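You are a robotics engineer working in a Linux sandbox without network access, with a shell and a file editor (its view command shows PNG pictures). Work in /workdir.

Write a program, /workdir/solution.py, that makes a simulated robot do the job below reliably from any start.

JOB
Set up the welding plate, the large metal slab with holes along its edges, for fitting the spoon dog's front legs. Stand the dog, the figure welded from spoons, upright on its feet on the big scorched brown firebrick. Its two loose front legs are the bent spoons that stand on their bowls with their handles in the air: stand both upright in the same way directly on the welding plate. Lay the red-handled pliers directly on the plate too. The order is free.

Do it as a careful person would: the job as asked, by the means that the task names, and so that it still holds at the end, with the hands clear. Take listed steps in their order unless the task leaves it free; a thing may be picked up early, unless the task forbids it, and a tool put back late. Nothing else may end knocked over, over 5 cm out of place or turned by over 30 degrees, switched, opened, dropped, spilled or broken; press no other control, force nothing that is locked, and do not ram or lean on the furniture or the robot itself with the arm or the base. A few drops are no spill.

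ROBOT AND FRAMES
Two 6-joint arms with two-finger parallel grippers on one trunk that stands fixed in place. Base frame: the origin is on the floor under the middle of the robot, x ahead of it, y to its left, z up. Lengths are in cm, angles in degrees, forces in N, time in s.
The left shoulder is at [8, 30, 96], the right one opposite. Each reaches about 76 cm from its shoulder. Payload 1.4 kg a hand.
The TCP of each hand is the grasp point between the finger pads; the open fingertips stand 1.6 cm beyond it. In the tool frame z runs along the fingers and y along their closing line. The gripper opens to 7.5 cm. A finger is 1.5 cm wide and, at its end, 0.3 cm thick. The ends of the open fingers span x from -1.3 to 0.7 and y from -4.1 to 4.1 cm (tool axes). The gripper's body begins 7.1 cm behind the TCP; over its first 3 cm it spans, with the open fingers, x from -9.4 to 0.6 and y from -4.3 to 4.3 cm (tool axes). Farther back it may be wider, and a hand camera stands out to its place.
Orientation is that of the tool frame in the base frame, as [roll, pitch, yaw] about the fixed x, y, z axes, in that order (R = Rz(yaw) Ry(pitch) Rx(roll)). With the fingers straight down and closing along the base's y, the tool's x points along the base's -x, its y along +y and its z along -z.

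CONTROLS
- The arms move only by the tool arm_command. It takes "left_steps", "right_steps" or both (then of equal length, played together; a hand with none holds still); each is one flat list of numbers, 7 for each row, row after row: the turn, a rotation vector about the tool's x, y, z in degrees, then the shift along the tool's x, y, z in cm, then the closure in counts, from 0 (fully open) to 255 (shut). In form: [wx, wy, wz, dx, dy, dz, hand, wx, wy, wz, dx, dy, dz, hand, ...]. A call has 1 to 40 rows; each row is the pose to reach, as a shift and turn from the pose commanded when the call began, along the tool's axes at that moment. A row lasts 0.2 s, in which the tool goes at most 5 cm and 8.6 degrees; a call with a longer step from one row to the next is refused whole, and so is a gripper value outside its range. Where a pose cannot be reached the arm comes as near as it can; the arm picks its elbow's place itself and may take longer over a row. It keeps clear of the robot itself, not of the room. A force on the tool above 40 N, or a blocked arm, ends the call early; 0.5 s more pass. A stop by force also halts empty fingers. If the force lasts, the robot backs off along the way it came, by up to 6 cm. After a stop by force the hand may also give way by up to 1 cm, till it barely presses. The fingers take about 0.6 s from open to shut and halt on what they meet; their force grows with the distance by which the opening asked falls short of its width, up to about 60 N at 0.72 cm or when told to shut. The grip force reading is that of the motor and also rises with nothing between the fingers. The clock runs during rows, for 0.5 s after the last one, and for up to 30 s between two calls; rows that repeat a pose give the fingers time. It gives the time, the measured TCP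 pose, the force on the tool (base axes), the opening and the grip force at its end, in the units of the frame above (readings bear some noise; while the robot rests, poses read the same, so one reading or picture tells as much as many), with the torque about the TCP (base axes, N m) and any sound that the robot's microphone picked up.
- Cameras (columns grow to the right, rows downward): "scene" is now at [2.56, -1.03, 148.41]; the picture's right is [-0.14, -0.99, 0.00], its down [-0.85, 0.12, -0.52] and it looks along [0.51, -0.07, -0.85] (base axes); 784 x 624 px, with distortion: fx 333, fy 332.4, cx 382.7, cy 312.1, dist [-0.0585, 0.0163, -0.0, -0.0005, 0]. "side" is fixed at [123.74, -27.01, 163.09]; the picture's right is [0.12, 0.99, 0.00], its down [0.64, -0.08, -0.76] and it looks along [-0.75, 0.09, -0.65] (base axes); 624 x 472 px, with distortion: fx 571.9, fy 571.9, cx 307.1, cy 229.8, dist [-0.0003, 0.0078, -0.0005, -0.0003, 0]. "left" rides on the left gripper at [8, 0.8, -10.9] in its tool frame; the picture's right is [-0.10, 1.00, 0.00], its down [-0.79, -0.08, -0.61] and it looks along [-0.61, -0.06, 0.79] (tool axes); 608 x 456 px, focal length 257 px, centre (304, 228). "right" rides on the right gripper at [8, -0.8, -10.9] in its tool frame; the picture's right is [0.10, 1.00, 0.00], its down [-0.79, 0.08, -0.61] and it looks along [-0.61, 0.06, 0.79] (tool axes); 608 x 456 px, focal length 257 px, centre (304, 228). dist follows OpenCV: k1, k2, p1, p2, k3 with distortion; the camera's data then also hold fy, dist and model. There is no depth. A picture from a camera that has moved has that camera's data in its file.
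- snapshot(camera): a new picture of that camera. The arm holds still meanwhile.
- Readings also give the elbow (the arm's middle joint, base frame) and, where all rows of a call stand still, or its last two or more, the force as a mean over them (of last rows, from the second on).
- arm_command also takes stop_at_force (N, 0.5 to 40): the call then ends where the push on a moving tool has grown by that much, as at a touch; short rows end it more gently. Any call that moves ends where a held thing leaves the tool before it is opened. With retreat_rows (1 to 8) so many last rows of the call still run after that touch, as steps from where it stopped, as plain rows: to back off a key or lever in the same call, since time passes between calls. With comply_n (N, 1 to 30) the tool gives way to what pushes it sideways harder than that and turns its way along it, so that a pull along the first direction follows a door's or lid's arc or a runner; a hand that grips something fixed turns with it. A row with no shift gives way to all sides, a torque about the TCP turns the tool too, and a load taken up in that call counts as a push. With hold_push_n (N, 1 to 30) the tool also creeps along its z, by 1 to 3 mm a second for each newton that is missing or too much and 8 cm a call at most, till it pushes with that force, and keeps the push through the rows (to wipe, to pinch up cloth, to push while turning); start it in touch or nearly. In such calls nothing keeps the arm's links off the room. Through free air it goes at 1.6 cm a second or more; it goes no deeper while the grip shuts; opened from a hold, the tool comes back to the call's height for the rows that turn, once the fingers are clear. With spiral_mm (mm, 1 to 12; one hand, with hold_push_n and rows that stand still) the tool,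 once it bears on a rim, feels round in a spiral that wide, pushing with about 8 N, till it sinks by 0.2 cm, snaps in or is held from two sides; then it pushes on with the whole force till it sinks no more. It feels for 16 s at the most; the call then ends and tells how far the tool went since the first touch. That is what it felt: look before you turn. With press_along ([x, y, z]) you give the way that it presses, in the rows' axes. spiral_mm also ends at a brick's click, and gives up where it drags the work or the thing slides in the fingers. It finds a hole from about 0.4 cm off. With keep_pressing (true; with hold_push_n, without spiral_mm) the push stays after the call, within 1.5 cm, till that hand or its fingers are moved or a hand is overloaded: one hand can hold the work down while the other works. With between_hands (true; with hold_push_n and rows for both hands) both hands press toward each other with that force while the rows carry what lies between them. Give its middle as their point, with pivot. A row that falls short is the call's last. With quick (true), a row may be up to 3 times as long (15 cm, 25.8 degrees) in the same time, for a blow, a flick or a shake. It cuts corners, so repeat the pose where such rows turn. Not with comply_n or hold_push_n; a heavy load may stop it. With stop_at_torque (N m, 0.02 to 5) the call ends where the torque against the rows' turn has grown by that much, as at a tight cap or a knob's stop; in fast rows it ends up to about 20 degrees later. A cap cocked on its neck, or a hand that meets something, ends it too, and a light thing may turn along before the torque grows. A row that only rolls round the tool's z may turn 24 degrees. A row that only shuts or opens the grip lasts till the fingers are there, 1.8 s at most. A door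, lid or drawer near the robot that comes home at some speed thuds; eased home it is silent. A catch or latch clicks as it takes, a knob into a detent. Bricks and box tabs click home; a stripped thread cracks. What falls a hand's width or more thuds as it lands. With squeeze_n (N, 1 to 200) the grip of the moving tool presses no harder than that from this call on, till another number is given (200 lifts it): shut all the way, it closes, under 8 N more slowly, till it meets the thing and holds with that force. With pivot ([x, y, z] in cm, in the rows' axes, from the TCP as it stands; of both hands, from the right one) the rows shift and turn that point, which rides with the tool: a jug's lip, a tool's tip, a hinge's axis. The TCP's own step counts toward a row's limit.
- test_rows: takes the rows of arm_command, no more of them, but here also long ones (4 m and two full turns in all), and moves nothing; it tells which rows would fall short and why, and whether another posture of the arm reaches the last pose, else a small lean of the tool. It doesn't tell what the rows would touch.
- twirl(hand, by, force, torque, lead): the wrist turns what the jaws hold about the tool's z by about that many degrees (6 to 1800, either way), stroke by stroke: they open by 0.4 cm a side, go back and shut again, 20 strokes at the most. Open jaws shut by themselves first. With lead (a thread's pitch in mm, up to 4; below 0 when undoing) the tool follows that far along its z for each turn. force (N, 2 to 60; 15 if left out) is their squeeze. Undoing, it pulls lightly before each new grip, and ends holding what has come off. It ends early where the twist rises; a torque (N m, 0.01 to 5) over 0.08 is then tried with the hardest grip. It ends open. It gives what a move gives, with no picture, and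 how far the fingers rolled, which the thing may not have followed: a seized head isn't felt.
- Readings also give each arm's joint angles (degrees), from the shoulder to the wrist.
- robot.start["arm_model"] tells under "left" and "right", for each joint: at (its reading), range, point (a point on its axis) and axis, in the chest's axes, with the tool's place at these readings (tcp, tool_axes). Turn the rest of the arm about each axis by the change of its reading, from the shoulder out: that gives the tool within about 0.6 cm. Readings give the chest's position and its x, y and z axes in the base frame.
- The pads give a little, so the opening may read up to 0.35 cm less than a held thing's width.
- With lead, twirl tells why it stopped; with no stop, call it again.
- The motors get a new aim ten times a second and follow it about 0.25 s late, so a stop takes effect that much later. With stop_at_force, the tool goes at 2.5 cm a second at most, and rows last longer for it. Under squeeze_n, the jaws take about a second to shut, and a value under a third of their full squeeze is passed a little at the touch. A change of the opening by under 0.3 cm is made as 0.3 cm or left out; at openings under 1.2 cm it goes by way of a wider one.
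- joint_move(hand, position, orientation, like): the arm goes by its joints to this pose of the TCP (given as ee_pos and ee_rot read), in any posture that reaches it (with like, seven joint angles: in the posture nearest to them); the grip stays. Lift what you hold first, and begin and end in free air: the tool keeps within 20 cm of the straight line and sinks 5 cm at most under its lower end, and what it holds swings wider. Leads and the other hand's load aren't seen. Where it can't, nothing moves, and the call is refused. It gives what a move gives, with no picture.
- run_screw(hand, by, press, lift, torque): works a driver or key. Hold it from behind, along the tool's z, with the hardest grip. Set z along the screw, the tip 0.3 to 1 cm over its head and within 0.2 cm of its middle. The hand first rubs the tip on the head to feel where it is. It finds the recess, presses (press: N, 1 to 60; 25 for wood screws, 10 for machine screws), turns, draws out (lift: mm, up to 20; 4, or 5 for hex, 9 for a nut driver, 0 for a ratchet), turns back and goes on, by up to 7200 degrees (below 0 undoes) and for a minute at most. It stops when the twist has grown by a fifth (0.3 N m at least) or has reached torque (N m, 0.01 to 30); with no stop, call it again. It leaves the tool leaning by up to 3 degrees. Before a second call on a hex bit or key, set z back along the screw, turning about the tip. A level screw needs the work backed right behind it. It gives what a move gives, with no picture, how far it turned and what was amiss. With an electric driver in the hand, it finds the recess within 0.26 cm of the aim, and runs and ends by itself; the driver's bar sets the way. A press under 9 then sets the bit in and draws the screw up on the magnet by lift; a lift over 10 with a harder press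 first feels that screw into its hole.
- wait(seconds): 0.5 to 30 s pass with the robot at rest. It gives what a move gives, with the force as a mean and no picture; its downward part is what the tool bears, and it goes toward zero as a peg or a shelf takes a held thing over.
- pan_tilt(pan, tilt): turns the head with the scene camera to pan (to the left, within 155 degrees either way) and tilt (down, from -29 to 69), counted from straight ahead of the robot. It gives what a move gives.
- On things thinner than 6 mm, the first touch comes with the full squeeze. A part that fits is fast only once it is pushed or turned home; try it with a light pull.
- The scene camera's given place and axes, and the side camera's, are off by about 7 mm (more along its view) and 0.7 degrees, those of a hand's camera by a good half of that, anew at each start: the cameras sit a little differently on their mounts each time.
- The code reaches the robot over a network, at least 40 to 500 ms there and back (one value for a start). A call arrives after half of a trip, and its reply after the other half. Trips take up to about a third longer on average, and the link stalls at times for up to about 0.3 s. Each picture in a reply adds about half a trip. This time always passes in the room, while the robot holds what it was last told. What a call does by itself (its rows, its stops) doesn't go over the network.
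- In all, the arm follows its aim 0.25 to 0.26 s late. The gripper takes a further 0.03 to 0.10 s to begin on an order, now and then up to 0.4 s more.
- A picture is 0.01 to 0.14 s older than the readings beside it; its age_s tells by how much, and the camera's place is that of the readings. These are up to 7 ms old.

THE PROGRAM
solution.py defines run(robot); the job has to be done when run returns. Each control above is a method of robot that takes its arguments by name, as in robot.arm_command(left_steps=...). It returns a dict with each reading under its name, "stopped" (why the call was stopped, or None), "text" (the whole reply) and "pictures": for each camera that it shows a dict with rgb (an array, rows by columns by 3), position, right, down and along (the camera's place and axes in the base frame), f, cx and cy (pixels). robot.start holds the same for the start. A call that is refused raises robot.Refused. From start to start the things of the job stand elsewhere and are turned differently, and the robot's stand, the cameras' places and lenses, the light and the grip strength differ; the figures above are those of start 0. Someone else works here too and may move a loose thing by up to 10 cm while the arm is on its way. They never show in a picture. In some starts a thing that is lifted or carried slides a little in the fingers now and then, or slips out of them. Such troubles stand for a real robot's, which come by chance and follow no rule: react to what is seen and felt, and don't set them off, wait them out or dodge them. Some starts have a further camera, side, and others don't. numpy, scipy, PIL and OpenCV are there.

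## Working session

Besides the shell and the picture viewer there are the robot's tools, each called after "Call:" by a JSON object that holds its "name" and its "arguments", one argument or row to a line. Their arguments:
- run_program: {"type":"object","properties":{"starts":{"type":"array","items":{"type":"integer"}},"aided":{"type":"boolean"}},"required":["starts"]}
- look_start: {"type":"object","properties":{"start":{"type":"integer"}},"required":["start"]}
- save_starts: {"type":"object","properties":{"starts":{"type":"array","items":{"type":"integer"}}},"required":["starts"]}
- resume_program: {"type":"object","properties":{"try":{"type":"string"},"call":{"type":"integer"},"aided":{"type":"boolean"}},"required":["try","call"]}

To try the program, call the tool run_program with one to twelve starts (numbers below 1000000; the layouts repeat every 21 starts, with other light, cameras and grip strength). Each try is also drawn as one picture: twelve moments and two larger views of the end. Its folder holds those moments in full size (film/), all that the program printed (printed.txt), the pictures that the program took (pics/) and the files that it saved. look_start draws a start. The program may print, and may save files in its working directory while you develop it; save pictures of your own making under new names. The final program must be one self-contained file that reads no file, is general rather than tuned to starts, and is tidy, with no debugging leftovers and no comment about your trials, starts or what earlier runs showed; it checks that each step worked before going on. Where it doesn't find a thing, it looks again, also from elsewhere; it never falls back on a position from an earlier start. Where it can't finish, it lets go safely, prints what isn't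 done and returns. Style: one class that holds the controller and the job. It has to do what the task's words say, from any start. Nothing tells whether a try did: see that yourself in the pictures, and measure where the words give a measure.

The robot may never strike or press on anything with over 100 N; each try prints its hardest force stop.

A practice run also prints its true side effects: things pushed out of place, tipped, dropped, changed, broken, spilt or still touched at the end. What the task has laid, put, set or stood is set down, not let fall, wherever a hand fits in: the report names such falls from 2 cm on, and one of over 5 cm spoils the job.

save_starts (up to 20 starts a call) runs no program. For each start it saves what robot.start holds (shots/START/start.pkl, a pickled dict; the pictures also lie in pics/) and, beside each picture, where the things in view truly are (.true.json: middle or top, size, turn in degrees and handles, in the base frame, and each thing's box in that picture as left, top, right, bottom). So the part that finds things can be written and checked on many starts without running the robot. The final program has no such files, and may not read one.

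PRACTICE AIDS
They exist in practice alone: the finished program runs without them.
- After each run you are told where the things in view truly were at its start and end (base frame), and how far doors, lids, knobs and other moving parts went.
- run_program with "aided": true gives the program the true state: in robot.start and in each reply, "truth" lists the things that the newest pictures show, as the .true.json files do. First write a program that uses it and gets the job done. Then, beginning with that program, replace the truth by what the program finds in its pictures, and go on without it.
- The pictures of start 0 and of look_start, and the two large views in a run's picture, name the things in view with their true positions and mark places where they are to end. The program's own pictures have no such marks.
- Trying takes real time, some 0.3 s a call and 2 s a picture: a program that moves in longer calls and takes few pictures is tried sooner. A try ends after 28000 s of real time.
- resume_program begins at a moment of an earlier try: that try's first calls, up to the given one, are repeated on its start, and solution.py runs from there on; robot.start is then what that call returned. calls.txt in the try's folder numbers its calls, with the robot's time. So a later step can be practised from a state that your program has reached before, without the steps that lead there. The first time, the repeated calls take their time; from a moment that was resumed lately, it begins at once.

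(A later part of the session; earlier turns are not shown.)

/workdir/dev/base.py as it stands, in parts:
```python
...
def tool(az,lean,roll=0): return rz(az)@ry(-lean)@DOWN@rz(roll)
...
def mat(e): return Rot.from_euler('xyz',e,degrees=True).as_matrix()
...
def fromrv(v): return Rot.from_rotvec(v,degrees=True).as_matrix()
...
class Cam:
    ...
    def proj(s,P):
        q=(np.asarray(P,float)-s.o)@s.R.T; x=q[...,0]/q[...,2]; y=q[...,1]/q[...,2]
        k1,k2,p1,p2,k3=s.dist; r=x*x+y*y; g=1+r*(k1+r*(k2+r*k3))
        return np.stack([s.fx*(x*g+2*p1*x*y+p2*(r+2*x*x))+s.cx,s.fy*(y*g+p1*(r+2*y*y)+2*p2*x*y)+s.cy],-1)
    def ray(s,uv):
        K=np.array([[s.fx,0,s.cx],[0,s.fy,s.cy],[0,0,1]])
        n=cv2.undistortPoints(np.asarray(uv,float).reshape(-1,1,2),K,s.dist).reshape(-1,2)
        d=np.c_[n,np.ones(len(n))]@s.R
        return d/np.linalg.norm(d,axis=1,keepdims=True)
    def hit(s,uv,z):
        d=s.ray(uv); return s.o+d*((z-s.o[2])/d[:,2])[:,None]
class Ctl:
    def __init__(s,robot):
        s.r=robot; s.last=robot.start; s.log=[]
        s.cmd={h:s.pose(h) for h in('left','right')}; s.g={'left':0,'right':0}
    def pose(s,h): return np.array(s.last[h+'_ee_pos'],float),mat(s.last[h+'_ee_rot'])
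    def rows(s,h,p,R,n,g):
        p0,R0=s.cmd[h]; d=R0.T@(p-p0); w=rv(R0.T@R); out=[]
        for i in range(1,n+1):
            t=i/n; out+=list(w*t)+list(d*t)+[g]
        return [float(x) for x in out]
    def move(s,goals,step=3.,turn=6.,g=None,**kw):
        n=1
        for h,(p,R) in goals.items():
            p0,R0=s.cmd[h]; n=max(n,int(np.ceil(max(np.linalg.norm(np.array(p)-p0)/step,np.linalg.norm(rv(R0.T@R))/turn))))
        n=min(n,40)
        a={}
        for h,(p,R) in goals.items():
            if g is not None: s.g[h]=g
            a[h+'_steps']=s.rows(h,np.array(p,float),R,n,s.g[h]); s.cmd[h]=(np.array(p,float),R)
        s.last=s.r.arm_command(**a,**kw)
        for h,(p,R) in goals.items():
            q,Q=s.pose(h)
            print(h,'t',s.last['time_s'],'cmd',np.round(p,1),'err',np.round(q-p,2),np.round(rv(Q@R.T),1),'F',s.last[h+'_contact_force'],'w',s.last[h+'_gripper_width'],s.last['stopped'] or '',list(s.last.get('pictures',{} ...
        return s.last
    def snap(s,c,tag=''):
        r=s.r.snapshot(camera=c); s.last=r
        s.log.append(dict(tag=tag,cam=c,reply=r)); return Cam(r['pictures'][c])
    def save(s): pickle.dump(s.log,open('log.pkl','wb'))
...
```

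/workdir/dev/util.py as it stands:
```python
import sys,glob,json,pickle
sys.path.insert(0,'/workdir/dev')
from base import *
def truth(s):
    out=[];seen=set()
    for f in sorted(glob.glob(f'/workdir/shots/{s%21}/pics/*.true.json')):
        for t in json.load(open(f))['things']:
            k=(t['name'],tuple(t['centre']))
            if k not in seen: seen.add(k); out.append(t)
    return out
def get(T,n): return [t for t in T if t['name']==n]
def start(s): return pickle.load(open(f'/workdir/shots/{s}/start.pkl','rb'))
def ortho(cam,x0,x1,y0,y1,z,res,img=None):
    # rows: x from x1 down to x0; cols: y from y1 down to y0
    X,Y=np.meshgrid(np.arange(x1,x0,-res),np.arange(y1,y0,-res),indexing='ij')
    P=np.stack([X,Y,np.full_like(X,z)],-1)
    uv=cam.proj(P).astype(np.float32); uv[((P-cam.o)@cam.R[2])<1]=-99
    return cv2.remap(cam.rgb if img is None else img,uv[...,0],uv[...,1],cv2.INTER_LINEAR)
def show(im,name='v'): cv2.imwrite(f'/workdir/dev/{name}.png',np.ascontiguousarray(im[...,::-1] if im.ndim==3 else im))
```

View /workdir/dev/v.png

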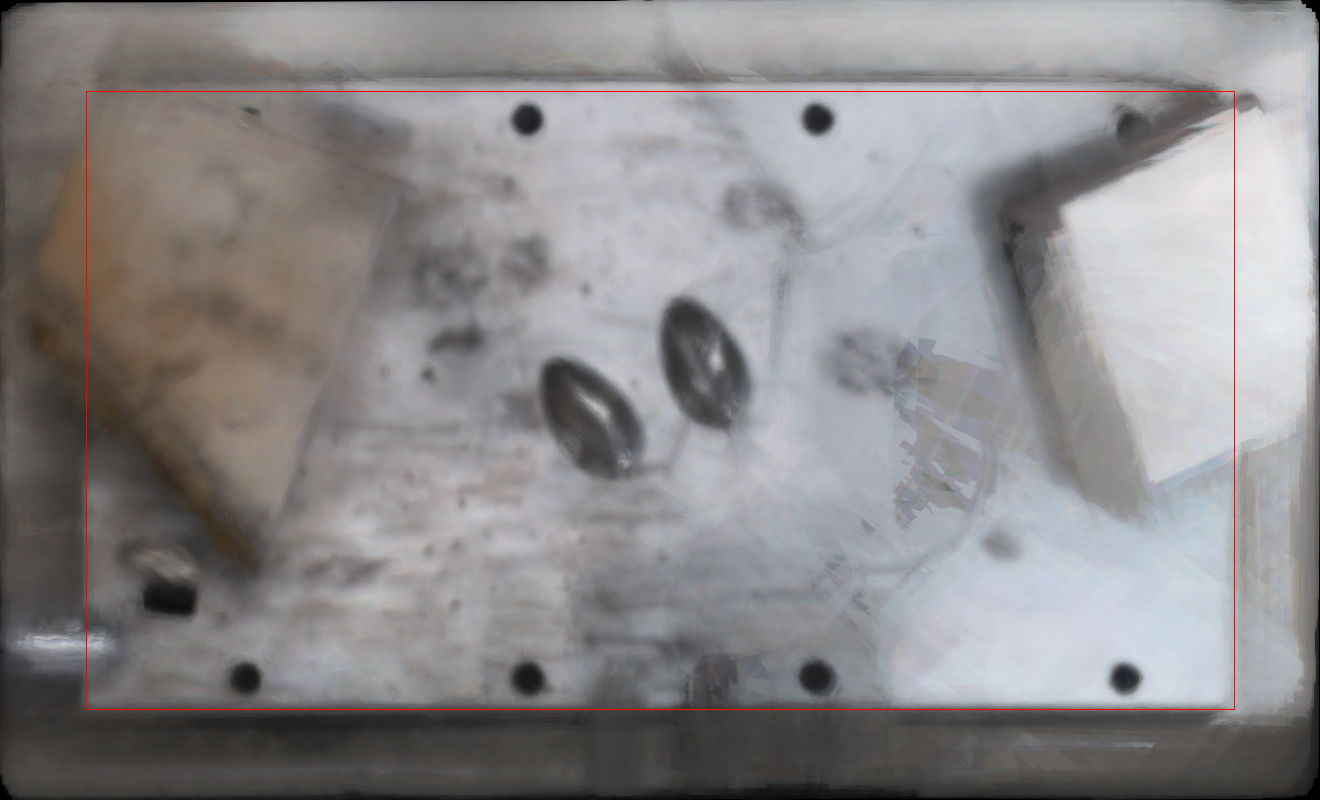

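```bash
cd /workdir; cat >> dev/util.py <<'E'
from scipy.optimize import least_squares
import copy
HOLES=np.array([[x,y,0] for x in(-13.95,13.95) for y in(20.76,6.62,-7.82,-23.25)])
def moved(cam,v,pivot=None):
    c=copy.copy(cam); Q=fromrv(v[:3]); c.R=cam.R@Q.T
    c.o=(cam.o if pivot is None else pivot+Q@(cam.o-pivot))+v[3:]; return c
def gray(im): return cv2.cvtColor(im,cv2.COLOR_RGB2GRAY).astype(np.float32)
def calib_fixed(cam,pc):
    """scene/side camera from holes; pc: plate centre"""
    res=.1;o=gray(ortho(cam,pc[0]-20,pc[0]+20,pc[1]-33,pc[1]+33,87,res)); l=np.log(o+10)
    r=cv2.GaussianBlur(l,(0,0),12)-cv2.GaussianBlur(l,(0,0),4)
    px=np.c_[(33-HOLES[:,1])/res,(20-HOLES[:,0])/res].round().astype(int)
    rr=np.clip(r,0,.5); S=sum(rr[y-30:y+31,x-30:x+31] for x,y in px); dy,dx=np.array(np.unravel_index(S.argmax(),S.shape))-30
    P=[];U=[]
    for h,(x,y) in zip(HOLES,px+[dx,dy]):
        w=r[y-8:y+9,x-8:x+9]; j,i=np.unravel_index(w.argmax(),w.shape); y+=j-8;x+=i-8
        w=o[y-13:y+14,x-13:x+14]; bg=np.median(np.r_[w[0],w[-1],w[:,0],w[:,-1]]); ring=np.r_[w[1],w[-2],w[:,1],w[:,-2]]
        m=np.clip((bg*.7-w)/(bg*.4),0,1)
        if 90<m.sum()<260 and ring.min()>bg*.6:
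            Y,X=np.mgrid[-13:14,-13:14]; q=[pc[0]+20-(y+(m*Y).sum()/m.sum())*res,pc[1]+33-(x+(m*X).sum()/m.sum())*res,87]
            P.append(h+[pc[0],pc[1],87]);U.append(cam.proj(q))
    P=np.array(P);U=np.array(U)
    f=lambda v:np.r_[(moved(cam,v).proj(P)-U).ravel()/.3,v[:3]/.5,v[3:]/.5]
    v=least_squares(f,np.zeros(6)).x
    return moved(cam,v),v,len(P),np.abs(f(v)[:-6]).max()*.3
def surf(cam,uv,pc):
    a=cam.hit(uv,87); on=(abs(a[:,0]-pc[0])<15.45)&(abs(a[:,1]-pc[1])<28.7)
    b=cam.hit(uv,85); b[on]=a[on]
    ok=(cam.ray(uv)[:,2]<-.2)&(b[:,0]>pc[0]-17)&(b[:,0]<pc[0]+50)&(abs(b[:,1]-pc[1]-20)<70)
    return b,ok
def hpf(g,s1=.7,s2=4):
    l=np.log(g+12); return cv2.GaussianBlur(l,(0,0),s1)-cv2.GaussianBlur(l,(0,0),s2)
def register(cam,ref,pc,tcp,v0=None):
    g=cv2.pyrDown(gray(cam.rgb)); A=np.tanh(hpf(g)*12); v=np.zeros(6) if v0 is None else v0
    rg=gray(ref.rgb); Y,X=np.mgrid[0:456,0:608]; uv=np.c_[X.ravel(),Y.ravel()]
    for R in(22,6,3):
        c=moved(cam,v,tcp); P,ok=surf(c,uv,pc); m=ref.proj(P).astype(np.float32).reshape(456,608,2)
        B=np.tanh(hpf(cv2.pyrDown(cv2.remap(rg,m[...,0],m[...,1],cv2.INTER_CUBIC)))*12); ok=ok.reshape(456,608)[::2,::2]; P=P.reshape(456,608,3)[::2,::2]
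        Ap=cv2.copyMakeBorder(A,R,R,R,R,cv2.BORDER_CONSTANT); h=10; W=[];U=[]
        for y in range(h,228-h,7):
            for x in range(h,304-h,7):
                if not ok[y-h:y+h+1,x-h:x+h+1].all(): continue
                r=cv2.matchTemplate(Ap[y-h:y+h+1+2*R,x-h:x+h+1+2*R],B[y-h:y+h+1,x-h:x+h+1],cv2.TM_CCOEFF_NORMED)
                _,s,_,(i,j)=cv2.minMaxLoc(r)
                if s>.55 and 0<i<2*R and 0<j<2*R:
                    sub=lambda a,b,c:.5*(a-c)/(a-2*b+c-1e-9)
                    W.append(P[y,x]);U.append([2*(x+i-R+sub(*r[j,i-1:i+2])),2*(y+j-R+sub(*r[j-1:j+2,i]))])
        W=np.array(W);U=np.array(U)
        if len(W)<8: return None
        if R>10:
            d0=(W-c.o);d0/=np.linalg.norm(d0,axis=1,keepdims=True); d1=c.ray(U); best=-1; rng=np.random.default_rng(0)
            for _ in range(200):
                k=rng.choice(len(W),2,replace=False); Q=Rot.align_vectors(d0[k],d1[k])[0]
                n=(np.linalg.norm(Q.apply(d1)-d0,axis=1)<.02)
                if n.sum()>best: best=n.sum();keep=n
            W=W[keep];U=U[keep]
        sc=3. if R>10 else 1.
        def f(v):
            e=(moved(cam,v,tcp).proj(W)-U)/sc; n=np.linalg.norm(e,axis=1,keepdims=True)+1e-9
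            return np.r_[(e/n*np.sqrt(np.log1p(n*n))).ravel(),v[:3]/5,v[3:]/1.5]
        v=least_squares(f,v).x
    e=np.linalg.norm(moved(cam,v,tcp).proj(W)-U,axis=1)
    return v,len(W),(e<1.5).sum()
E
cat > dev/a2.py <<'E'
from util import *
np.set_printoptions(precision=2,suppress=True,linewidth=200)
L=pickle.load(open(sys.argv[1]+'/log.pkl','rb')); s=int(sys.argv[1].split('start')[1].strip('/')); pc=get(truth(s),'welding plate')[0]['centre']
for e in L:
    cam=Cam(e['reply']['pictures'][e['cam']])
    if e['cam'] in('scene','side'):
        c,v,n,err=calib_fixed(cam,pc); print(e['cam'],v,n,err); e['true']=c
        if e['cam']=='scene': ref=c
for h in('left','right'):
  for e in L:
    if e['cam']!=h: continue
    cam=Cam(e['reply']['pictures'][h]); tcp=np.array(e['reply'][h+'_ee_pos']); R=mat(e['reply'][h+'_ee_rot'])
    r=register(cam,ref,pc,tcp)
    if r is None: print(h,e['tag'],None); continue
    v=r[0]; e['true']=moved(cam,v,tcp); e['v']=v
    print(h,e['tag'],'base',v,'tool',R.T@v[:3],R.T@v[3:],r[1:],np.round(np.delete(e['reply'][h+'_joint angles'],2)))
pickle.dump(L,open(sys.argv[1]+'/cal.pkl','wb'))
E
cd dev; time python3 a2.py ../runs/003_start0
```

```text
scene [-0.43 -0.28  0.14  0.09 -0.05  0.42] 6 0.26779207345828127
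scene [-0.47 -0.26  0.1   0.05 -0.03  0.37] 6 0.28928650302259484Traceback (most recent call last):
  File "/workdir/dev/a2.py", line 12, in <module>
    cam=Cam(e['reply']['pictures'][h]); tcp=np.array(e['reply'][h+'_ee_pos']); R=mat(e['reply'][h+'_ee_rot'])
                                                     ~~~~~~~~~~^^^^^^^^^^^^^
KeyError: 'left_ee_pos'

real	0m1.013s
user	0m0.789s
sys	0m0.157s
```

```bash
cd /workdir/dev; python3 - <<'E'
from util import *
np.set_printoptions(precision=4,suppress=True,linewidth=200)
for h in('left','right'):
    A=[];B=[]
    for s in range(40):
        d=start(s); c=Cam(d['pictures'][h]); R=mat(d[h+'_ee_rot']); p=np.array(d[h+'_ee_pos'])
        A.append(R.T@(c.o-p)); B.append(c.R@R)
    print(np.mean(A,0),np.std(A,0)); print(np.mean(B,0),np.std(B,0).max())
L=pickle.load(open('../runs/003_start0/log.pkl','rb')); print(L[2]['reply'].keys())
E
cat >> util.py <<'E'
_d=start(0); MOUNT={}
for _h in('left','right'):
    _c=Cam(_d['pictures'][_h]); _R=mat(_d[_h+'_ee_rot']); MOUNT[_h]=(_R.T@(_c.o-np.array(_d[_h+'_ee_pos'])),_c.R@_R)
def toolof(cam,h):
    o,M=MOUNT[h]; R=cam.R.T@M; return cam.o-R@o,R
E
sed -i "s/r=s.r.snapshot(camera=c); s.last=r/r=s.r.snapshot(camera=c)/; s/dict(tag=tag,cam=c,reply=r)/dict(tag=tag,cam=c,reply=r,last={k:v for k,v in s.last.items() if k!='pictures'})/" base.py
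sed -i "s/tcp=np.array(e\['reply'\]\[h+'_ee_pos'\]); R=mat(e\['reply'\]\[h+'_ee_rot'\])/tcp,R=toolof(cam,h)/; s/np.round(np.delete(e\['reply'\]\[h+'_joint angles'\],2))/np.round(ik(h,tcp,R)[0])/" a2.py; time python3 a2.py ../runs/003_start0
```

```text
[  7.9988   0.7811 -10.9485] [0.0615 0.0457 0.0334]
[[-0.0975  0.9952 -0.0001]
 [-0.7869 -0.0771 -0.6123]
 [-0.6094 -0.0597  0.7906]] 0.001205210751900982
[  8.0175  -0.7862 -11.0149] [0.0571 0.0565 0.0236]
[[ 0.0976  0.9952  0.0001]
 [-0.7868  0.0773 -0.6124]
 [-0.6094  0.0597  0.7906]] 0.0011074811763953122
dict_keys(['stopped', 'text', 'taken', 'truth', 'pictures'])
scene [-0.43 -0.28  0.14  0.09 -0.05  0.42] 6 0.26779207345828127
scene [-0.47 -0.26  0.1   0.05 -0.03  0.37] 6 0.28928650302259484
left a base [ 3.69 -1.23 -1.55 -0.77  0.89  1.15] tool [-2.2  -1.87  3.03] [-0.04  1.01 -1.29] (137, np.int64(88)) [ 36. -20. 100.  73. -12.  22.]
left 0 base [ 1.88 -3.1  -0.87 -0.55  0.37  1.33] tool [-1.38 -2.26  2.63] [-0.49  0.15 -1.4 ] (202, np.int64(94)) [-13. -26. 123.  39.  -5.   5.]
left 1 base [ 3.   -3.21 -1.08 -0.17  0.62  1.08] tool [-2.36 -0.18  3.85] [-0.36  0.32 -1.16] (164, np.int64(71)) [  5.  -9. 112.  45. -33.  40.]
left 2 base [ 1.6  -3.61 -1.54  0.08  0.18  0.95] tool [-2.93 -1.41  2.72] [-0.26  0.18 -0.91] (240, np.int64(143)) [-10.  21.  61.  82. -11.  33.]
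left 3 base [ 1.23 -3.03 -1.93 -0.15 -0.04  0.99] tool [-1.17 -2.75  2.35] [-0.14 -0.08 -0.99] (426, np.int64(292)) [-18.  27.  50.  88.   2.  -7.]
left 4 base [ 1.06 -2.34 -1.52 -0.75 -0.64  1.11] tool [ 0.68 -2.56  1.37] [ 0.13 -0.35 -1.43] (291, np.int64(190)) [-35.   7.  87.  65.  27. -49.]
left 5 base [ 1.6  -2.89 -1.37 -0.44 -0.06  1.09] tool [-1.3  -2.39  2.32] [-0.19 -0.17 -1.15] (349, np.int64(196)) [-18.   5.  93.  52.   2.  -3.]
right a base [-3.38 -1.56  3.07 -0.78  0.05  0.05] tool [ 1.12 -2.15 -4.17] [ 0.65 -0.1  -0.43] (152, np.int64(82)) [-36. -20. 100.  73.  12. -22.]
right 0 base [-3.23 -1.33  2.36 -0.02  0.16  0.42] tool [ 0.27 -1.32 -4.  ] [-0.31  0.16 -0.29] (149, np.int64(93)) [  7. -20. 110.  40.  -5.   5.]
right 1 base [-3.49 -3.34  2.29  0.06  0.05  0.16] tool [ 0.88 -0.77 -5.22] [-0.18  0.01 -0.03] (139, np.int64(115)) [-27.  -2. 100.  48.  46. -46.]
right 2 base [-2.78 -3.9   2.65  0.31 -0.06  0.04] tool [ 0.62  0.01 -5.43] [-0.11 -0.28  0.08] (112, np.int64(98)) [-31.  29.  57.  88.  54. -83.]
right 3 base [-2.97 -1.87  2.9   0.14  0.01  0.38] tool [ 0.87 -1.01 -4.35] [-0.34 -0.03 -0.21] (260, np.int64(150)) [ -5.   2.  78.  65.  13. -16.]
right 4 base [-3.9   1.78  2.    0.66  0.67 -0.69] tool [ 1.19 -0.76 -4.51] [0.42 0.92 0.57] (180, np.int64(55)) [ 32.  10.  79.  66. -45.  57.]
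right 5 base [-1.57  1.66  1.67 -0.35  0.51 -0.04] tool [-0.44 -0.24 -2.78] [ 0.33  0.03 -0.53] (88, np.int64(66)) [ 38.  36.  58.  88. -63.  91.]
real	0m12.924s
user	0m21.277s
sys	0m0.674s
```

```bash
cd /workdir/dev; cat >> util.py <<'E'
def plane_view(cam,o,u,v,ur,vr,res,grid=1):
    A,B=np.meshgrid(np.arange(ur[0],ur[1],res),np.arange(vr[1],vr[0],-res))
    P=np.array(o)+A[...,None]*u+B[...,None]*v
    uv=cam.proj(P).astype(np.float32); im=cv2.remap(cam.rgb,uv[...,0],uv[...,1],cv2.INTER_CUBIC)
    if grid:
        for a in range(int(np.ceil(ur[0])),int(ur[1])+1):
            for b in range(int(np.ceil(vr[0])),int(vr[1])+1):
                if a%grid==0 and b%grid==0:
                    cv2.circle(im,(int(round((a-ur[0])/res)),int(round((vr[1]-b)/res))),2 if (a%5==0 and b%5==0) else 1,(255,0,0) if a==0 or b==0 else (0,200,255),-1)
    return im
def ax(y): return np.array([np.cos(np.radians(y)),np.sin(np.radians(y)),0])
Z=np.array([0,0,1.])
E
cat > a3.py <<'E'
from util import *
L=pickle.load(open('../runs/003_start0/cal.pkl','rb'))
cams={(e['cam'],e['tag']):e['true'] for e in L}
ims=[]
for k,o,y in[(('left',3),[46.5,23.5,85],-89),(('left',4),[46.5,23.5,85],-89),(('left',0),[46.5,23.5,85],-89),(('left',4),[50.6,11.9,85],98),(('left',5),[50.6,11.9,85],98)]:
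    ims.append(plane_view(cams[k],o,ax(y),Z,(-5,5),(-2,13.5),.028))
top=np.hstack(ims)
ims=[]
for k in[('right',4),('right',5)]:
    ims.append(plane_view(cams[k],[58.6,-27.2,87],ax(-152),Z,(-13,13.6),(-2,20),.03))
b=np.hstack(ims); w=max(top.shape[1],b.shape[1]); pad=lambda a:np.pad(a,((0,0),(0,w-a.shape[1]),(0,0)))
show(np.vstack([pad(top),pad(b)]))
E
python3 a3.py
```

```text
(no output)
```

View /workdir/dev/v.png

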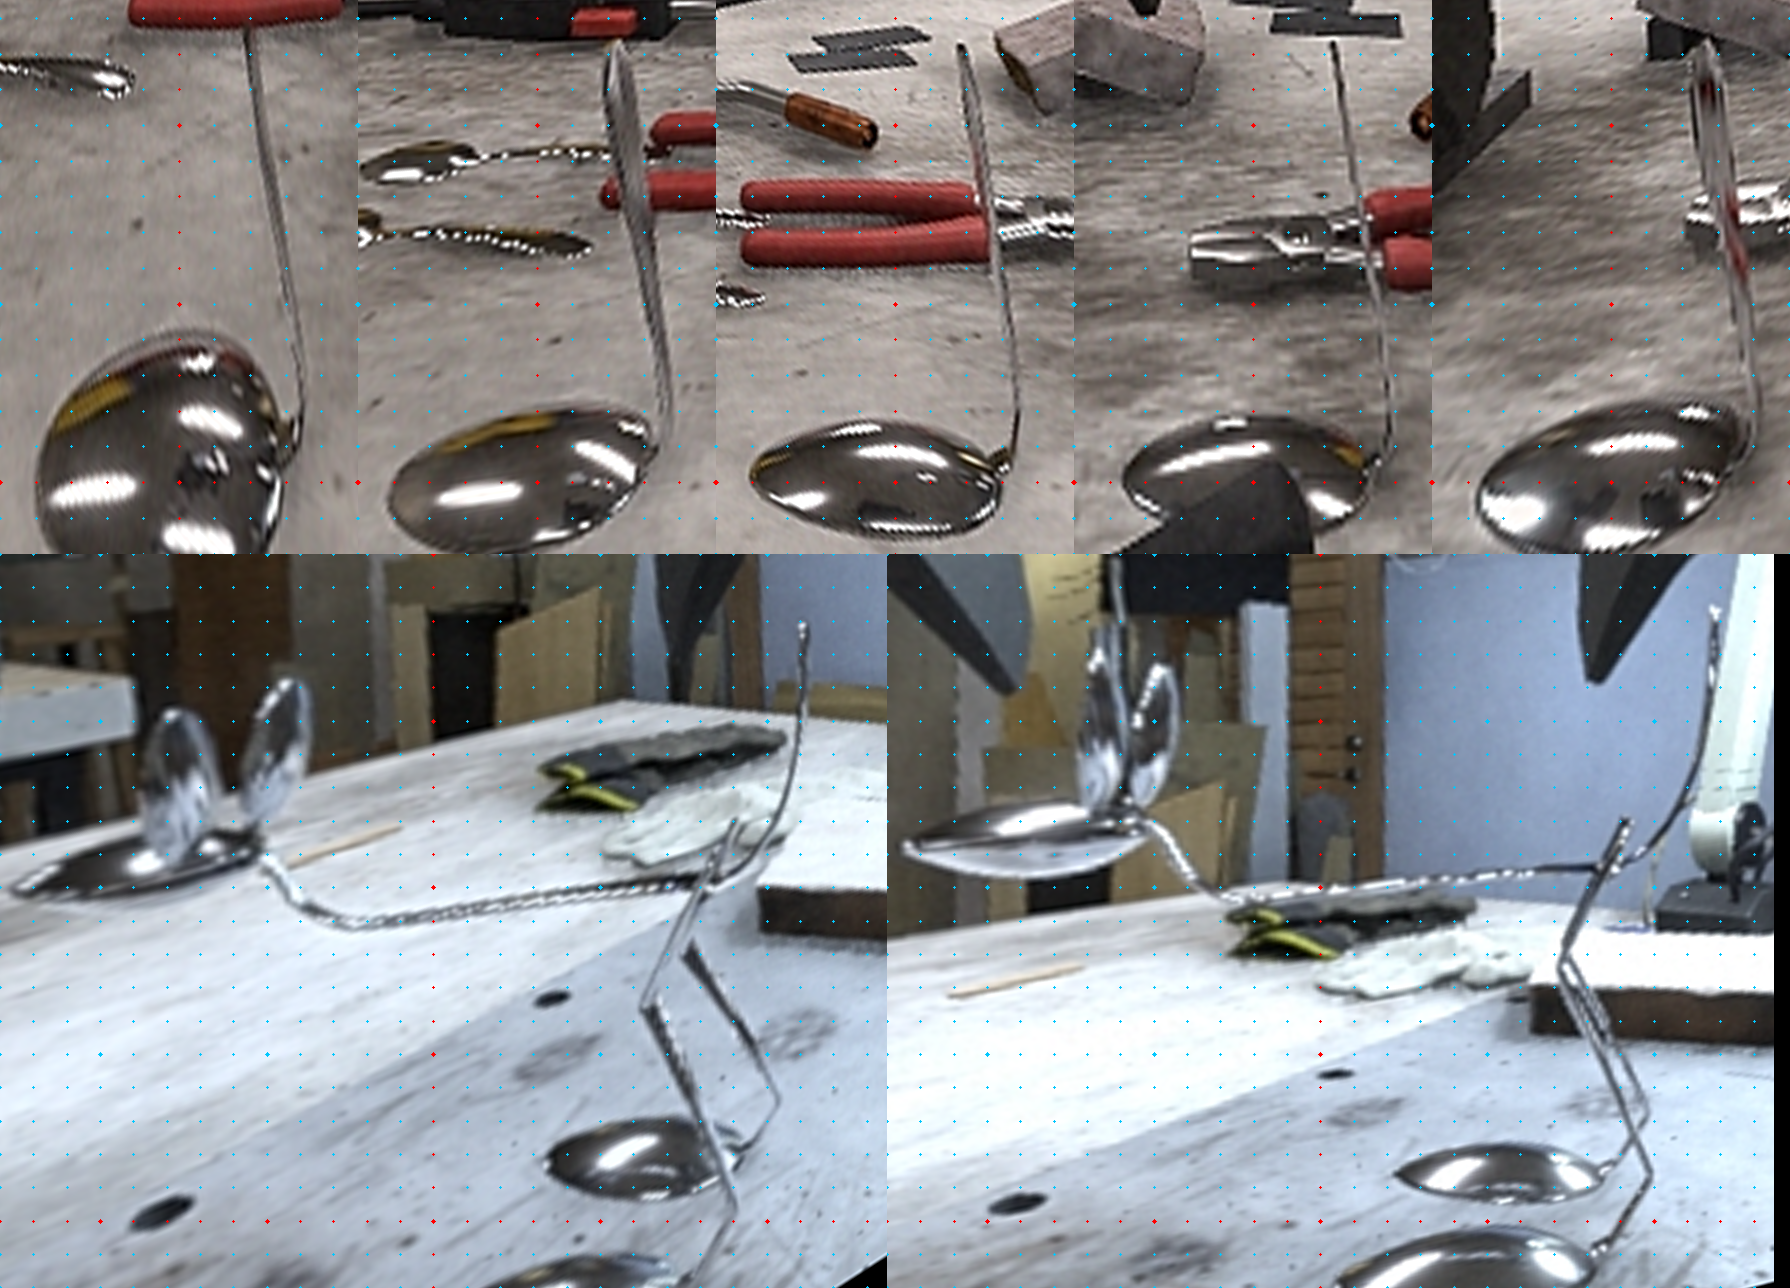

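```bash
cd /workdir; sed -i "s/^            print(h,'t'/            if s.verbose: print(h,'t'/; s/^class Ctl:/class Ctl:\n    verbose=True/" dev/base.py; cat > dev/e2.py <<'E'
def run(robot):
    c=Ctl(robot); c.verbose=False
    c.move({h:(c.pose(h)[0]+[-6,0,6],c.pose(h)[1]) for h in('left','right')})
    c.move({'left':([22,44,107],tool(0,30)),'right':([22,-48,107],tool(0,30))})
    robot.pan_tilt(pan=-10,tilt=52)
    c.snap('scene','a'); c.snap('left','a'); c.snap('right','a')
    pc=[t for t in robot.start['truth'] if t['name']=='welding plate'][0]['centre']
    Ls=[([36,25,106],-10,20,0),([44,22,106],-70,30,0),([50,15,104],-20,45,0),([46,14,104],40,40,0),([52,20,103],-60,35,0),([44,0,104],-45,50,0),([38,-14,103],-55,55,0),([36,-8,103],-30,40,0),([40,20,106],-10,15,80),([40,20,106],-10,15,-80),([30,30,106],-20,30,0)]
    Rs=[([36,-40,110],10,30,0),([36,-30,110],0,45,0),([44,-36,112],30,40,0),([42,-20,112],40,35,0),([38,-14,104],25,25,0),([36,-20,104],-30,25,0),([36,-40,104],-30,25,0),([36,-44,104],0,10,70),([36,-40,104],0,10,-70),([36,-44,103],20,55,0),([30,-40,106],20,30,0)]
    for h,S in(('left',Ls),('right',Rs)):
        for k,(p,a,l,r) in enumerate(S):
            c.move({h:(p,tool(a,l,r))}); c.snap(h,k)
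        for g in(128,255):
            c.move({h:(p,tool(a,l,r))},g=g);c.move({h:(p,tool(a,l,r))},g=g); c.snap(h,'g%d'%g); print(g,c.last[h+'_gripper_width'],c.last[h+'_gripper_force'])
        c.move({h:([22,44 if h=='left' else -48,107],tool(0,30))},g=0)
    c.save()
E
cat dev/base.py dev/e2.py > solution.py
```

```text
(no output)
```

Call:
{"name": "run_program", "arguments": {
  "starts": [0,2,4,8],
  "aided": true
}}

```text
start 0: the program ran to its end; ended at 94 s after 64 calls; force stops 0; side effects: none; picture: runs/004_start0/film.png
truly, at the start (base frame, cm): spoon dog middle [58.6, -27.2, 96.2], turned -152.0 degrees; scorched firebrick middle [56.9, -8.2, 88.5], turned -90.0 degrees; bent spoon leg middle [50.6, 11.9, 91.1], turned 98.0 degrees; welding plate middle [53.8, -30.3, 86.0], turned -90.0 degrees; bent spoon leg middle [46.5, 23.5, 91.1], turned -89.0 degrees; pliers middle [58.2, 18.9, 85.8], turned -90.0 degrees; teaspoon middle [46.5, 36.0, 85.4], turned -90.0 degrees; teaspoon middle [54.9, 33.5, 85.4], turned -93.0 degrees; spoon handle middle [49.1, 47.5, 85.4], turned to 0.0 degrees (shut 0.0, open 90.0); teaspoon middle [59.7, 33.0, 85.4], turned -86.0 degrees; spoon handle middle [54.2, 46.5, 85.4], turned to 0.0 degrees (shut 0.0, open 90.0); earth clamp middle [41.3, 4.6, 86.2], turned -90.0 degrees; earth clamp lever middle [41.3, 5.0, 89.8], turned to -1.0 degrees (shut 0.0, open 22.0); top bench drawer middle [58.0, 25.2, 71.5], slid to 0.0 (shut 0.0, open 38.0); spoon handle middle [59.8, 46.5, 85.4], turned to 0.0 degrees (shut 0.0, open 90.0); steel shim middle [43.6, -6.0, 87.3], turned -98.0 degrees
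truly, at the end (base frame, cm): spoon dog middle [58.6, -27.2, 96.2], turned -152.0 degrees; scorched firebrick middle [56.9, -8.2, 88.5], turned -90.0 degrees; bent spoon leg middle [50.6, 11.9, 91.1], turned 98.0 degrees; welding plate middle [53.8, -30.3, 86.0], turned -90.0 degrees; bent spoon leg middle [46.5, 23.5, 91.1], turned -89.0 degrees; pliers middle [58.2, 18.9, 85.8], turned -90.0 degrees; teaspoon middle [46.5, 36.0, 85.4], turned -90.0 degrees; spoon handle middle [49.1, 47.5, 85.4], turned to 0.0 degrees (shut 0.0, open 90.0); tablespoon middle [49.0, 58.4, 85.5], turned -89.0 degrees; spoon handle middle [54.2, 46.5, 85.4], turned to 0.0 degrees (shut 0.0, open 90.0); teaspoon middle [54.9, 33.5, 85.4], turned -93.0 degrees; tablespoon middle [54.6, 57.4, 85.5], turned -92.0 degrees; white firebrick middle [58.9, -56.1, 88.4], turned -90.0 degrees; spoon handle middle [59.8, 46.5, 85.4], turned to 0.0 degrees (shut 0.0, open 90.0)
truly, parts that move: spoon handle turns from 0 (shut) to 90 (open) degrees: 0 at the start, 0 to 0 on the way, 0 at the end; spoon handle turns from 0 (shut) to 90 (open) degrees: 0 at the start, 0 to 0 on the way, 0 at the end; earth clamp lever turns from 0 (shut) to 22 (open) degrees: -1 at the start, -1 to -1 on the way, -1 at the end; top bench drawer slides from 0 (shut) to 380 (open) mm: 0 at the start, 0 to 0 on the way, 0 at the end; spoon handle turns from 0 (shut) to 90 (open) degrees: 0 at the start, 0 to 0 on the way, 0 at the end; torch trigger slides from 0 (shut) to 5 (open) mm: -0 at the start, -0 to -0 on the way, -0 at the end
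128 3.71 0.0
255 0.0 46.3
128 3.71 0.1
255 0.0 45.9

start 2: the program ran to its end; ended at 77 s after 64 calls; force stops 0; side effects: none; picture: runs/004_start2/film.png
truly, at the start (base frame, cm): spoon dog middle [58.6, -22.2, 96.2], turned -152.0 degrees; scorched firebrick middle [56.9, -3.2, 88.5], turned -90.0 degrees; bent spoon leg middle [51.0, 16.6, 91.1], turned 104.0 degrees; welding plate middle [53.8, -25.3, 86.0], turned -90.0 degrees; bent spoon leg middle [46.7, 27.8, 91.1], turned 33.0 degrees; pliers middle [58.2, 23.9, 85.8], turned -90.0 degrees; teaspoon middle [46.5, 41.0, 85.4], turned -90.0 degrees; earth clamp middle [41.3, 9.6, 86.2], turned -90.0 degrees; earth clamp lever middle [41.3, 10.0, 89.8], turned to -1.0 degrees (shut 0.0, open 22.0); teaspoon middle [54.9, 38.5, 85.4], turned -93.0 degrees; spoon handle middle [49.1, 52.5, 85.4], turned to 0.0 degrees (shut 0.0, open 90.0); teaspoon middle [59.7, 38.0, 85.4], turned -86.0 degrees; steel shim middle [43.6, -1.0, 87.3], turned -98.0 degrees; spoon handle middle [54.2, 51.5, 85.4], turned to 0.0 degrees (shut 0.0, open 90.0); top bench drawer middle [58.0, 30.2, 71.5], slid to 0.0 (shut 0.0, open 38.0); spoon handle offcut middle [45.4, -0.5, 87.5], turned -112.0 degrees
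truly, at the end (base frame, cm): spoon dog middle [58.6, -22.2, 96.2], turned -152.0 degrees; scorched firebrick middle [56.9, -3.2, 88.5], turned -90.0 degrees; bent spoon leg middle [51.0, 16.6, 91.1], turned 104.0 degrees; welding plate middle [53.8, -25.3, 86.0], turned -90.0 degrees; bent spoon leg middle [46.7, 27.8, 91.1], turned 33.0 degrees; pliers middle [58.2, 23.9, 85.8], turned -90.0 degrees; teaspoon middle [46.5, 41.0, 85.4], turned -90.0 degrees; spoon handle middle [49.1, 52.5, 85.4], turned to 0.0 degrees (shut 0.0, open 90.0); teaspoon middle [54.9, 38.5, 85.4], turned -93.0 degrees; spoon handle middle [54.2, 51.5, 85.4], turned to 0.0 degrees (shut 0.0, open 90.0); tablespoon middle [49.0, 63.4, 85.5], turned -89.0 degrees; earth clamp lever middle [41.3, 10.0, 89.8], turned to -1.0 degrees (shut 0.0, open 22.0); white firebrick middle [58.9, -51.1, 88.4], turned -90.0 degrees; teaspoon middle [59.7, 38.0, 85.4], turned -86.0 degrees; earth clamp middle [41.3, 9.6, 86.2], turned -90.0 degrees; tablespoon middle [54.6, 62.4, 85.5], turned -92.0 degrees
truly, parts that move: earth clamp lever turns from 0 (shut) to 22 (open) degrees: -1 at the start, -1 to -1 on the way, -1 at the end; spoon handle turns from 0 (shut) to 90 (open) degrees: 0 at the start, 0 to 0 on the way, 0 at the end; spoon handle turns from 0 (shut) to 90 (open) degrees: 0 at the start, 0 to 0 on the way, 0 at the end; top bench drawer slides from 0 (shut) to 380 (open) mm: 0 at the start, 0 to 0 on the way, 0 at the end; spoon handle turns from 0 (shut) to 90 (open) degrees: 0 at the start, 0 to 0 on the way, 0 at the end; torch trigger slides from 0 (shut) to 5 (open) mm: -0 at the start, -0 to -0 on the way, -0 at the end
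128 3.71 0.0
255 0.0 40.9
128 3.71 0.2
255 0.0 40.4

start 4: the program ran to its end; ended at 80 s after 64 calls; force stops 0; side effects: none; picture: runs/004_start4/film.png
truly, at the start (base frame, cm): spoon dog middle [63.6, -27.2, 96.2], turned -152.0 degrees; scorched firebrick middle [61.9, -8.2, 88.5], turned -90.0 degrees; bent spoon leg middle [55.2, 12.0, 91.1], turned 48.0 degrees; welding plate middle [58.8, -30.3, 86.0], turned -90.0 degrees; bent spoon leg middle [52.7, 23.1, 91.1], turned -101.0 degrees; pliers middle [63.2, 18.9, 85.8], turned -90.0 degrees; teaspoon middle [51.5, 36.0, 85.4], turned -90.0 degrees; teaspoon middle [59.9, 33.5, 85.4], turned -93.0 degrees; spoon handle middle [54.1, 47.5, 85.4], turned to 0.0 degrees (shut 0.0, open 90.0); teaspoon middle [64.7, 33.0, 85.4], turned -86.0 degrees; spoon handle middle [59.2, 46.5, 85.4], turned to 0.0 degrees (shut 0.0, open 90.0); earth clamp middle [46.3, 4.6, 86.2], turned -90.0 degrees; earth clamp lever middle [46.3, 5.0, 89.8], turned to -1.0 degrees (shut 0.0, open 22.0); top bench drawer middle [63.0, 25.2, 71.5], slid to 0.0 (shut 0.0, open 38.0); spoon handle middle [64.8, 46.5, 85.4], turned to 0.0 degrees (shut 0.0, open 90.0); steel shim middle [48.6, -6.0, 87.3], turned -98.0 degrees
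truly, at the end (base frame, cm): spoon dog middle [63.6, -27.2, 96.2], turned -152.0 degrees; scorched firebrick middle [61.9, -8.2, 88.5], turned -90.0 degrees; bent spoon leg middle [55.2, 12.0, 91.1], turned 48.0 degrees; welding plate middle [58.8, -30.3, 86.0], turned -90.0 degrees; bent spoon leg middle [52.7, 23.1, 91.1], turned -101.0 degrees; pliers middle [63.2, 18.9, 85.8], turned -90.0 degrees; teaspoon middle [51.5, 36.0, 85.4], turned -90.0 degrees; spoon handle middle [54.1, 47.5, 85.4], turned to 0.0 degrees (shut 0.0, open 90.0); tablespoon middle [54.0, 58.4, 85.5], turned -89.0 degrees; spoon handle middle [59.2, 46.5, 85.4], turned to 0.0 degrees (shut 0.0, open 90.0); teaspoon middle [59.9, 33.5, 85.4], turned -93.0 degrees
truly, parts that move: spoon handle turns from 0 (shut) to 90 (open) degrees: 0 at the start, 0 to 0 on the way, 0 at the end; spoon handle turns from 0 (shut) to 90 (open) degrees: 0 at the start, 0 to 0 on the way, 0 at the end; earth clamp lever turns from 0 (shut) to 22 (open) degrees: -1 at the start, -1 to -1 on the way, -1 at the end; top bench drawer slides from 0 (shut) to 380 (open) mm: 0 at the start, 0 to 0 on the way, 0 at the end; spoon handle turns from 0 (shut) to 90 (open) degrees: 0 at the start, 0 to 0 on the way, 0 at the end; torch trigger slides from 0 (shut) to 5 (open) mm: -0 at the start, -0 to -0 on the way, -0 at the end; spoon handle turns from 0 (shut) to 90 (open) degrees: 0 at the start, 0 to 0 on the way, 0 at the end
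128 3.71 0.1
255 0.0 45.7
128 3.71 0.1
255 0.0 45.4

start 8: the program ran to its end; ended at 86 s after 64 calls; force stops 0; side effects: none; picture: runs/004_start8/film.png
truly, at the start (base frame, cm): spoon dog middle [58.6, -27.2, 96.2], turned -152.0 degrees; scorched firebrick middle [56.9, -8.2, 88.5], turned -90.0 degrees; bent spoon leg middle [49.9, 13.6, 91.1], turned -5.0 degrees; welding plate middle [53.8, -30.3, 86.0], turned -90.0 degrees; bent spoon leg middle [49.8, 21.6, 91.1], turned -151.0 degrees; pliers middle [58.2, 18.9, 85.8], turned -90.0 degrees; teaspoon middle [46.5, 36.0, 85.4], turned -90.0 degrees; teaspoon middle [54.9, 33.5, 85.4], turned -93.0 degrees; spoon handle middle [49.1, 47.5, 85.4], turned to 0.0 degrees (shut 0.0, open 90.0); teaspoon middle [59.7, 33.0, 85.4], turned -86.0 degrees; spoon handle middle [54.2, 46.5, 85.4], turned to 0.0 degrees (shut 0.0, open 90.0); earth clamp middle [41.3, 4.6, 86.2], turned -90.0 degrees; earth clamp lever middle [41.3, 5.0, 89.8], turned to -1.0 degrees (shut 0.0, open 22.0); top bench drawer middle [58.0, 25.2, 71.5], slid to 0.0 (shut 0.0, open 38.0); spoon handle middle [59.8, 46.5, 85.4], turned to 0.0 degrees (shut 0.0, open 90.0); steel shim middle [43.6, -6.0, 87.3], turned -98.0 degrees
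truly, at the end (base frame, cm): spoon dog middle [58.6, -27.2, 96.2], turned -152.0 degrees; scorched firebrick middle [56.9, -8.2, 88.5], turned -90.0 degrees; bent spoon leg middle [49.9, 13.6, 91.1], turned -5.0 degrees; welding plate middle [53.8, -30.3, 86.0], turned -90.0 degrees; bent spoon leg middle [49.8, 21.6, 91.1], turned -151.0 degrees; pliers middle [58.2, 18.9, 85.8], turned -90.0 degrees; teaspoon middle [46.5, 36.0, 85.4], turned -90.0 degrees; spoon handle middle [49.1, 47.5, 85.4], turned to 0.0 degrees (shut 0.0, open 90.0); tablespoon middle [49.0, 58.4, 85.5], turned -89.0 degrees; spoon handle middle [54.2, 46.5, 85.4], turned to 0.0 degrees (shut 0.0, open 90.0); teaspoon middle [54.9, 33.5, 85.4], turned -93.0 degrees; tablespoon middle [54.6, 57.4, 85.5], turned -92.0 degrees; white firebrick middle [58.9, -56.1, 88.4], turned -90.0 degrees; spoon handle middle [59.8, 46.5, 85.4], turned to 0.0 degrees (shut 0.0, open 90.0); teaspoon middle [59.7, 33.0, 85.4], turned -86.0 degrees
truly, parts that move: spoon handle turns from 0 (shut) to 90 (open) degrees: 0 at the start, 0 to 0 on the way, 0 at the end; spoon handle turns from 0 (shut) to 90 (open) degrees: 0 at the start, 0 to 0 on the way, 0 at the end; earth clamp lever turns from 0 (shut) to 22 (open) degrees: -1 at the start, -1 to -1 on the way, -1 at the end; top bench drawer slides from 0 (shut) to 380 (open) mm: 0 at the start, 0 to 0 on the way, 0 at the end; spoon handle turns from 0 (shut) to 90 (open) degrees: 0 at the start, 0 to 0 on the way, 0 at the end; torch trigger slides from 0 (shut) to 5 (open) mm: -0 at the start, -0 to -0 on the way, -0 at the end
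128 3.7 0.1
255 0.0 43.2
128 3.7 0.0
255 0.0 43.5
```

```bash
cd /workdir/dev; export OMP_NUM_THREADS=1 OPENBLAS_NUM_THREADS=1; (for s in 0 2; do python3 a2.py ../runs/004_start$s > o$s.txt; done & for s in 4 8; do python3 a2.py ../runs/004_start$s > o$s.txt; done; wait); cat > a4.py <<'E'
from util import *
np.set_printoptions(precision=2,suppress=True,linewidth=200)
def jac(am,q,tcp):
    R=np.eye(3);t=np.zeros(3);J=[];tau=[]
    for i in range(7):
        a=np.array(am['axis'][i]);p=np.array(am['point'][i])+[0,0,96]
        if not a.any(): continue
        A=R@a;P=R@p+t; J.append(np.r_[A,np.radians(np.cross(A,tcp-P))])
        Q=fromrv(A*(q[i]-am['at'][i])); R=Q@R; t=Q@(t-P)+P
    return np.array(J).T
for s in(0,2,4,8):
    L=pickle.load(open(f'../runs/004_start{s}/cal.pkl','rb')); d=start(s)
    for h in('left','right'):
        E=[e for e in L if e['cam']==h and 'v' in e and not str(e['tag']).startswith('g')]
        Js=[];V=[]
        for e in E:
            tcp=np.array(e['last'][h+'_ee_pos']);R=mat(e['last'][h+'_ee_rot'])
            J=jac(d['arm_model'][h],e['last'][h+'_joint angles'],tcp)
            M=np.zeros((6,6));M[:3,:3]=R;M[3:,3:]=R
            Js.append(np.c_[J,M]);V.append(e['v'])
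        Js=np.array(Js);V=np.array(V); w=np.array([1/.4]*3+[1/.2]*3)
        pr=np.array([1/3]*6+[1/.4]*3+[1/.4]*3)
        f=lambda x:np.r_[((Js@x-V)*w).ravel(),x*pr]
        x=least_squares(f,np.zeros(12),loss='soft_l1').x
        print(s,h,len(E),'joint',x[:6],'mount',x[6:]); r=Js@x-V
        if s==0 and h=='left': print(np.c_[V,r])
        print('   med',np.median(abs(r),0),'max',abs(r).max(0))
E
python3 a4.py; grep -h "None\|scene" o*.txt
```

```text
0 left 12 joint [ 1.21 -1.12  0.89 -2.06  1.58 -1.54] mount [-0.6  -0.22  0.02  0.37  0.06 -0.87]
[[ 4.34 -0.75 -0.96 -0.93  0.46  0.9  -0.34  0.23 -0.76  0.41  0.02 -0.29]
 [ 1.71 -2.94 -1.73 -0.17  0.14  1.14  0.43  0.02 -0.18 -0.05 -0.09 -0.19]
 [ 1.55 -4.04 -1.81  0.23  0.26  0.74 -0.02  0.32 -0.06  0.01  0.12  0.16]
 [ 1.61 -3.22 -0.69 -0.71  0.23  1.21  0.09 -0.03 -0.05  0.05 -0.35 -0.11]
 [ 1.   -2.01 -1.58 -0.64 -0.76  0.89  0.39  0.03 -0.02  0.08 -0.31  0.23]
 [ 1.72 -4.01 -1.48 -0.02  0.21  0.8  -0.04  0.26 -0.05  0.1  -0.    0.22]
 [ 0.62 -3.89 -0.52 -0.72  0.16  1.04 -0.2   0.16 -0.05  0.08  0.01  0.04]
 [-0.   -3.82 -0.25 -0.9  -0.08  0.81 -0.56  0.27 -0.08  0.11  0.36  0.35]
 [ 0.28 -3.28 -1.12 -1.06 -0.36  0.97 -0.29  0.02  0.11  0.16  0.32  0.26]
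 [ 0.71 -3.26 -2.28  0.09 -0.5   1.38 -0.1  -0.15 -0.04  0.16  0.46 -0.01]
 [ 1.89 -2.62 -2.1  -0.39 -0.37  1.11  0.03  0.53 -0.14  0.17 -0.21 -0.06]
 [ 2.5  -2.96 -1.74 -0.19  0.62  1.08  0.21  0.14  0.23 -0.07 -0.23 -0.33]]
   med [0.2  0.15 0.07 0.09 0.22 0.21] max [0.56 0.53 0.76 0.41 0.46 0.35]
0 right 12 joint [ 0.41 -1.01  1.08 -1.56  0.14 -3.79] mount [ 0.39 -0.15 -0.05  0.13  0.13 -0.13]
   med [0.11 0.13 0.12 0.15 0.1  0.06] max [0.35 0.43 0.25 0.45 0.29 0.15]
2 left 12 joint [-1.42  0.77  0.98  1.24 -1.88  1.88] mount [ 0.16  0.43 -0.04 -0.56  0.25 -0.26]
   med [0.19 0.26 0.07 0.22 0.28 0.15] max [0.42 0.52 0.27 0.92 0.67 0.78]
2 right 12 joint [ 1.09  0.02  0.01 -0.03  1.94 -1.19] mount [-0.1   0.12 -0.    0.18 -0.26 -0.43]
   med [0.21 0.17 0.13 0.15 0.05 0.05] max [0.49 0.93 0.41 0.71 0.65 0.43]
4 left 12 joint [-0.58  1.18  0.07  1.1   0.39  0.89] mount [ 0.02  0.2  -0.02 -0.14  0.07 -0.19]
   med [0.18 0.2  0.11 0.13 0.22 0.14] max [0.77 0.5  0.46 0.46 1.04 0.48]
4 right 12 joint [-0.16  0.52 -0.58  0.88 -0.58  1.03] mount [ 0.55  0.04  0.04  0.11 -0.42 -0.11]
   med [0.27 0.09 0.18 0.07 0.06 0.07] max [0.75 0.88 0.31 0.23 0.22 0.56]
8 left 12 joint [ 0.17 -0.09  0.72 -0.54  1.68  2.64] mount [-0.06  0.06 -0.03 -0.21 -0.05 -0.24]
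   med [0.24 0.23 0.09 0.07 0.11 0.05] max [0.71 0.31 0.15 0.12 0.2  0.31]
8 right 12 joint [-0.38  0.91 -1.04  1.22 -0.77  2.27] mount [ 0.3  -0.27  0.04 -0.41 -0.2   0.59]
   med [0.26 0.1  0.16 0.11 0.16 0.11] max [0.48 0.84 0.32 0.21 0.62 0.38]
scene [-0.48 -0.26  0.1   0.07 -0.03  0.37] 6 0.25803634934641195
scene [ 0.64  0.38  0.11  0.33 -0.44 -0.66] 6 0.31302146707673734
scene [-0.06 -0.05  0.15 -0.37 -0.07  0.45] 6 0.2899036744838668
scene [ 0.31  0.03 -0.88  0.04 -0.37  0.05] 6 0.3049450623471444/workdir/dev/util.py:56: RuntimeWarning: overflow encountered in cast
  c=moved(cam,v,tcp); P,ok=surf(c,uv,pc); m=ref.proj(P).astype(np.float32).reshape(456,608,2)
```

```bash
cd /workdir
cd dev; cat > a5.py <<'E'
from util import *
L=pickle.load(open('../runs/004_start0/cal.pkl','rb'))
cams={(e['cam'],e['tag']):e['true'] for e in L if 'true' in e}
X=np.array([1.,0,0]);Y=np.array([0,1.,0])
# brick, local = base aligned; picture: right=-y, up=+x
a=[plane_view(cams[k],[56.9,-8.2,89.95],-Y,X,(-12,12),(-15,15),.04) for k in[('scene','a'),('left',7),('right',4)]]
b=[plane_view(cams[k],[58.2,18.9,85.8],-Y,X,(-10,10),(-3.6,3.6),.0222) for k in[('left',1),('left',8)]]
a=np.hstack(a);b=np.hstack(b); w=max(a.shape[1],b.shape[1]); pad=lambda a:np.pad(a,((0,0),(0,w-a.shape[1]),(0,0)))
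show(np.vstack([pad(a),pad(b)]))
E
python3 a5.py
```

```text
(no output)
```

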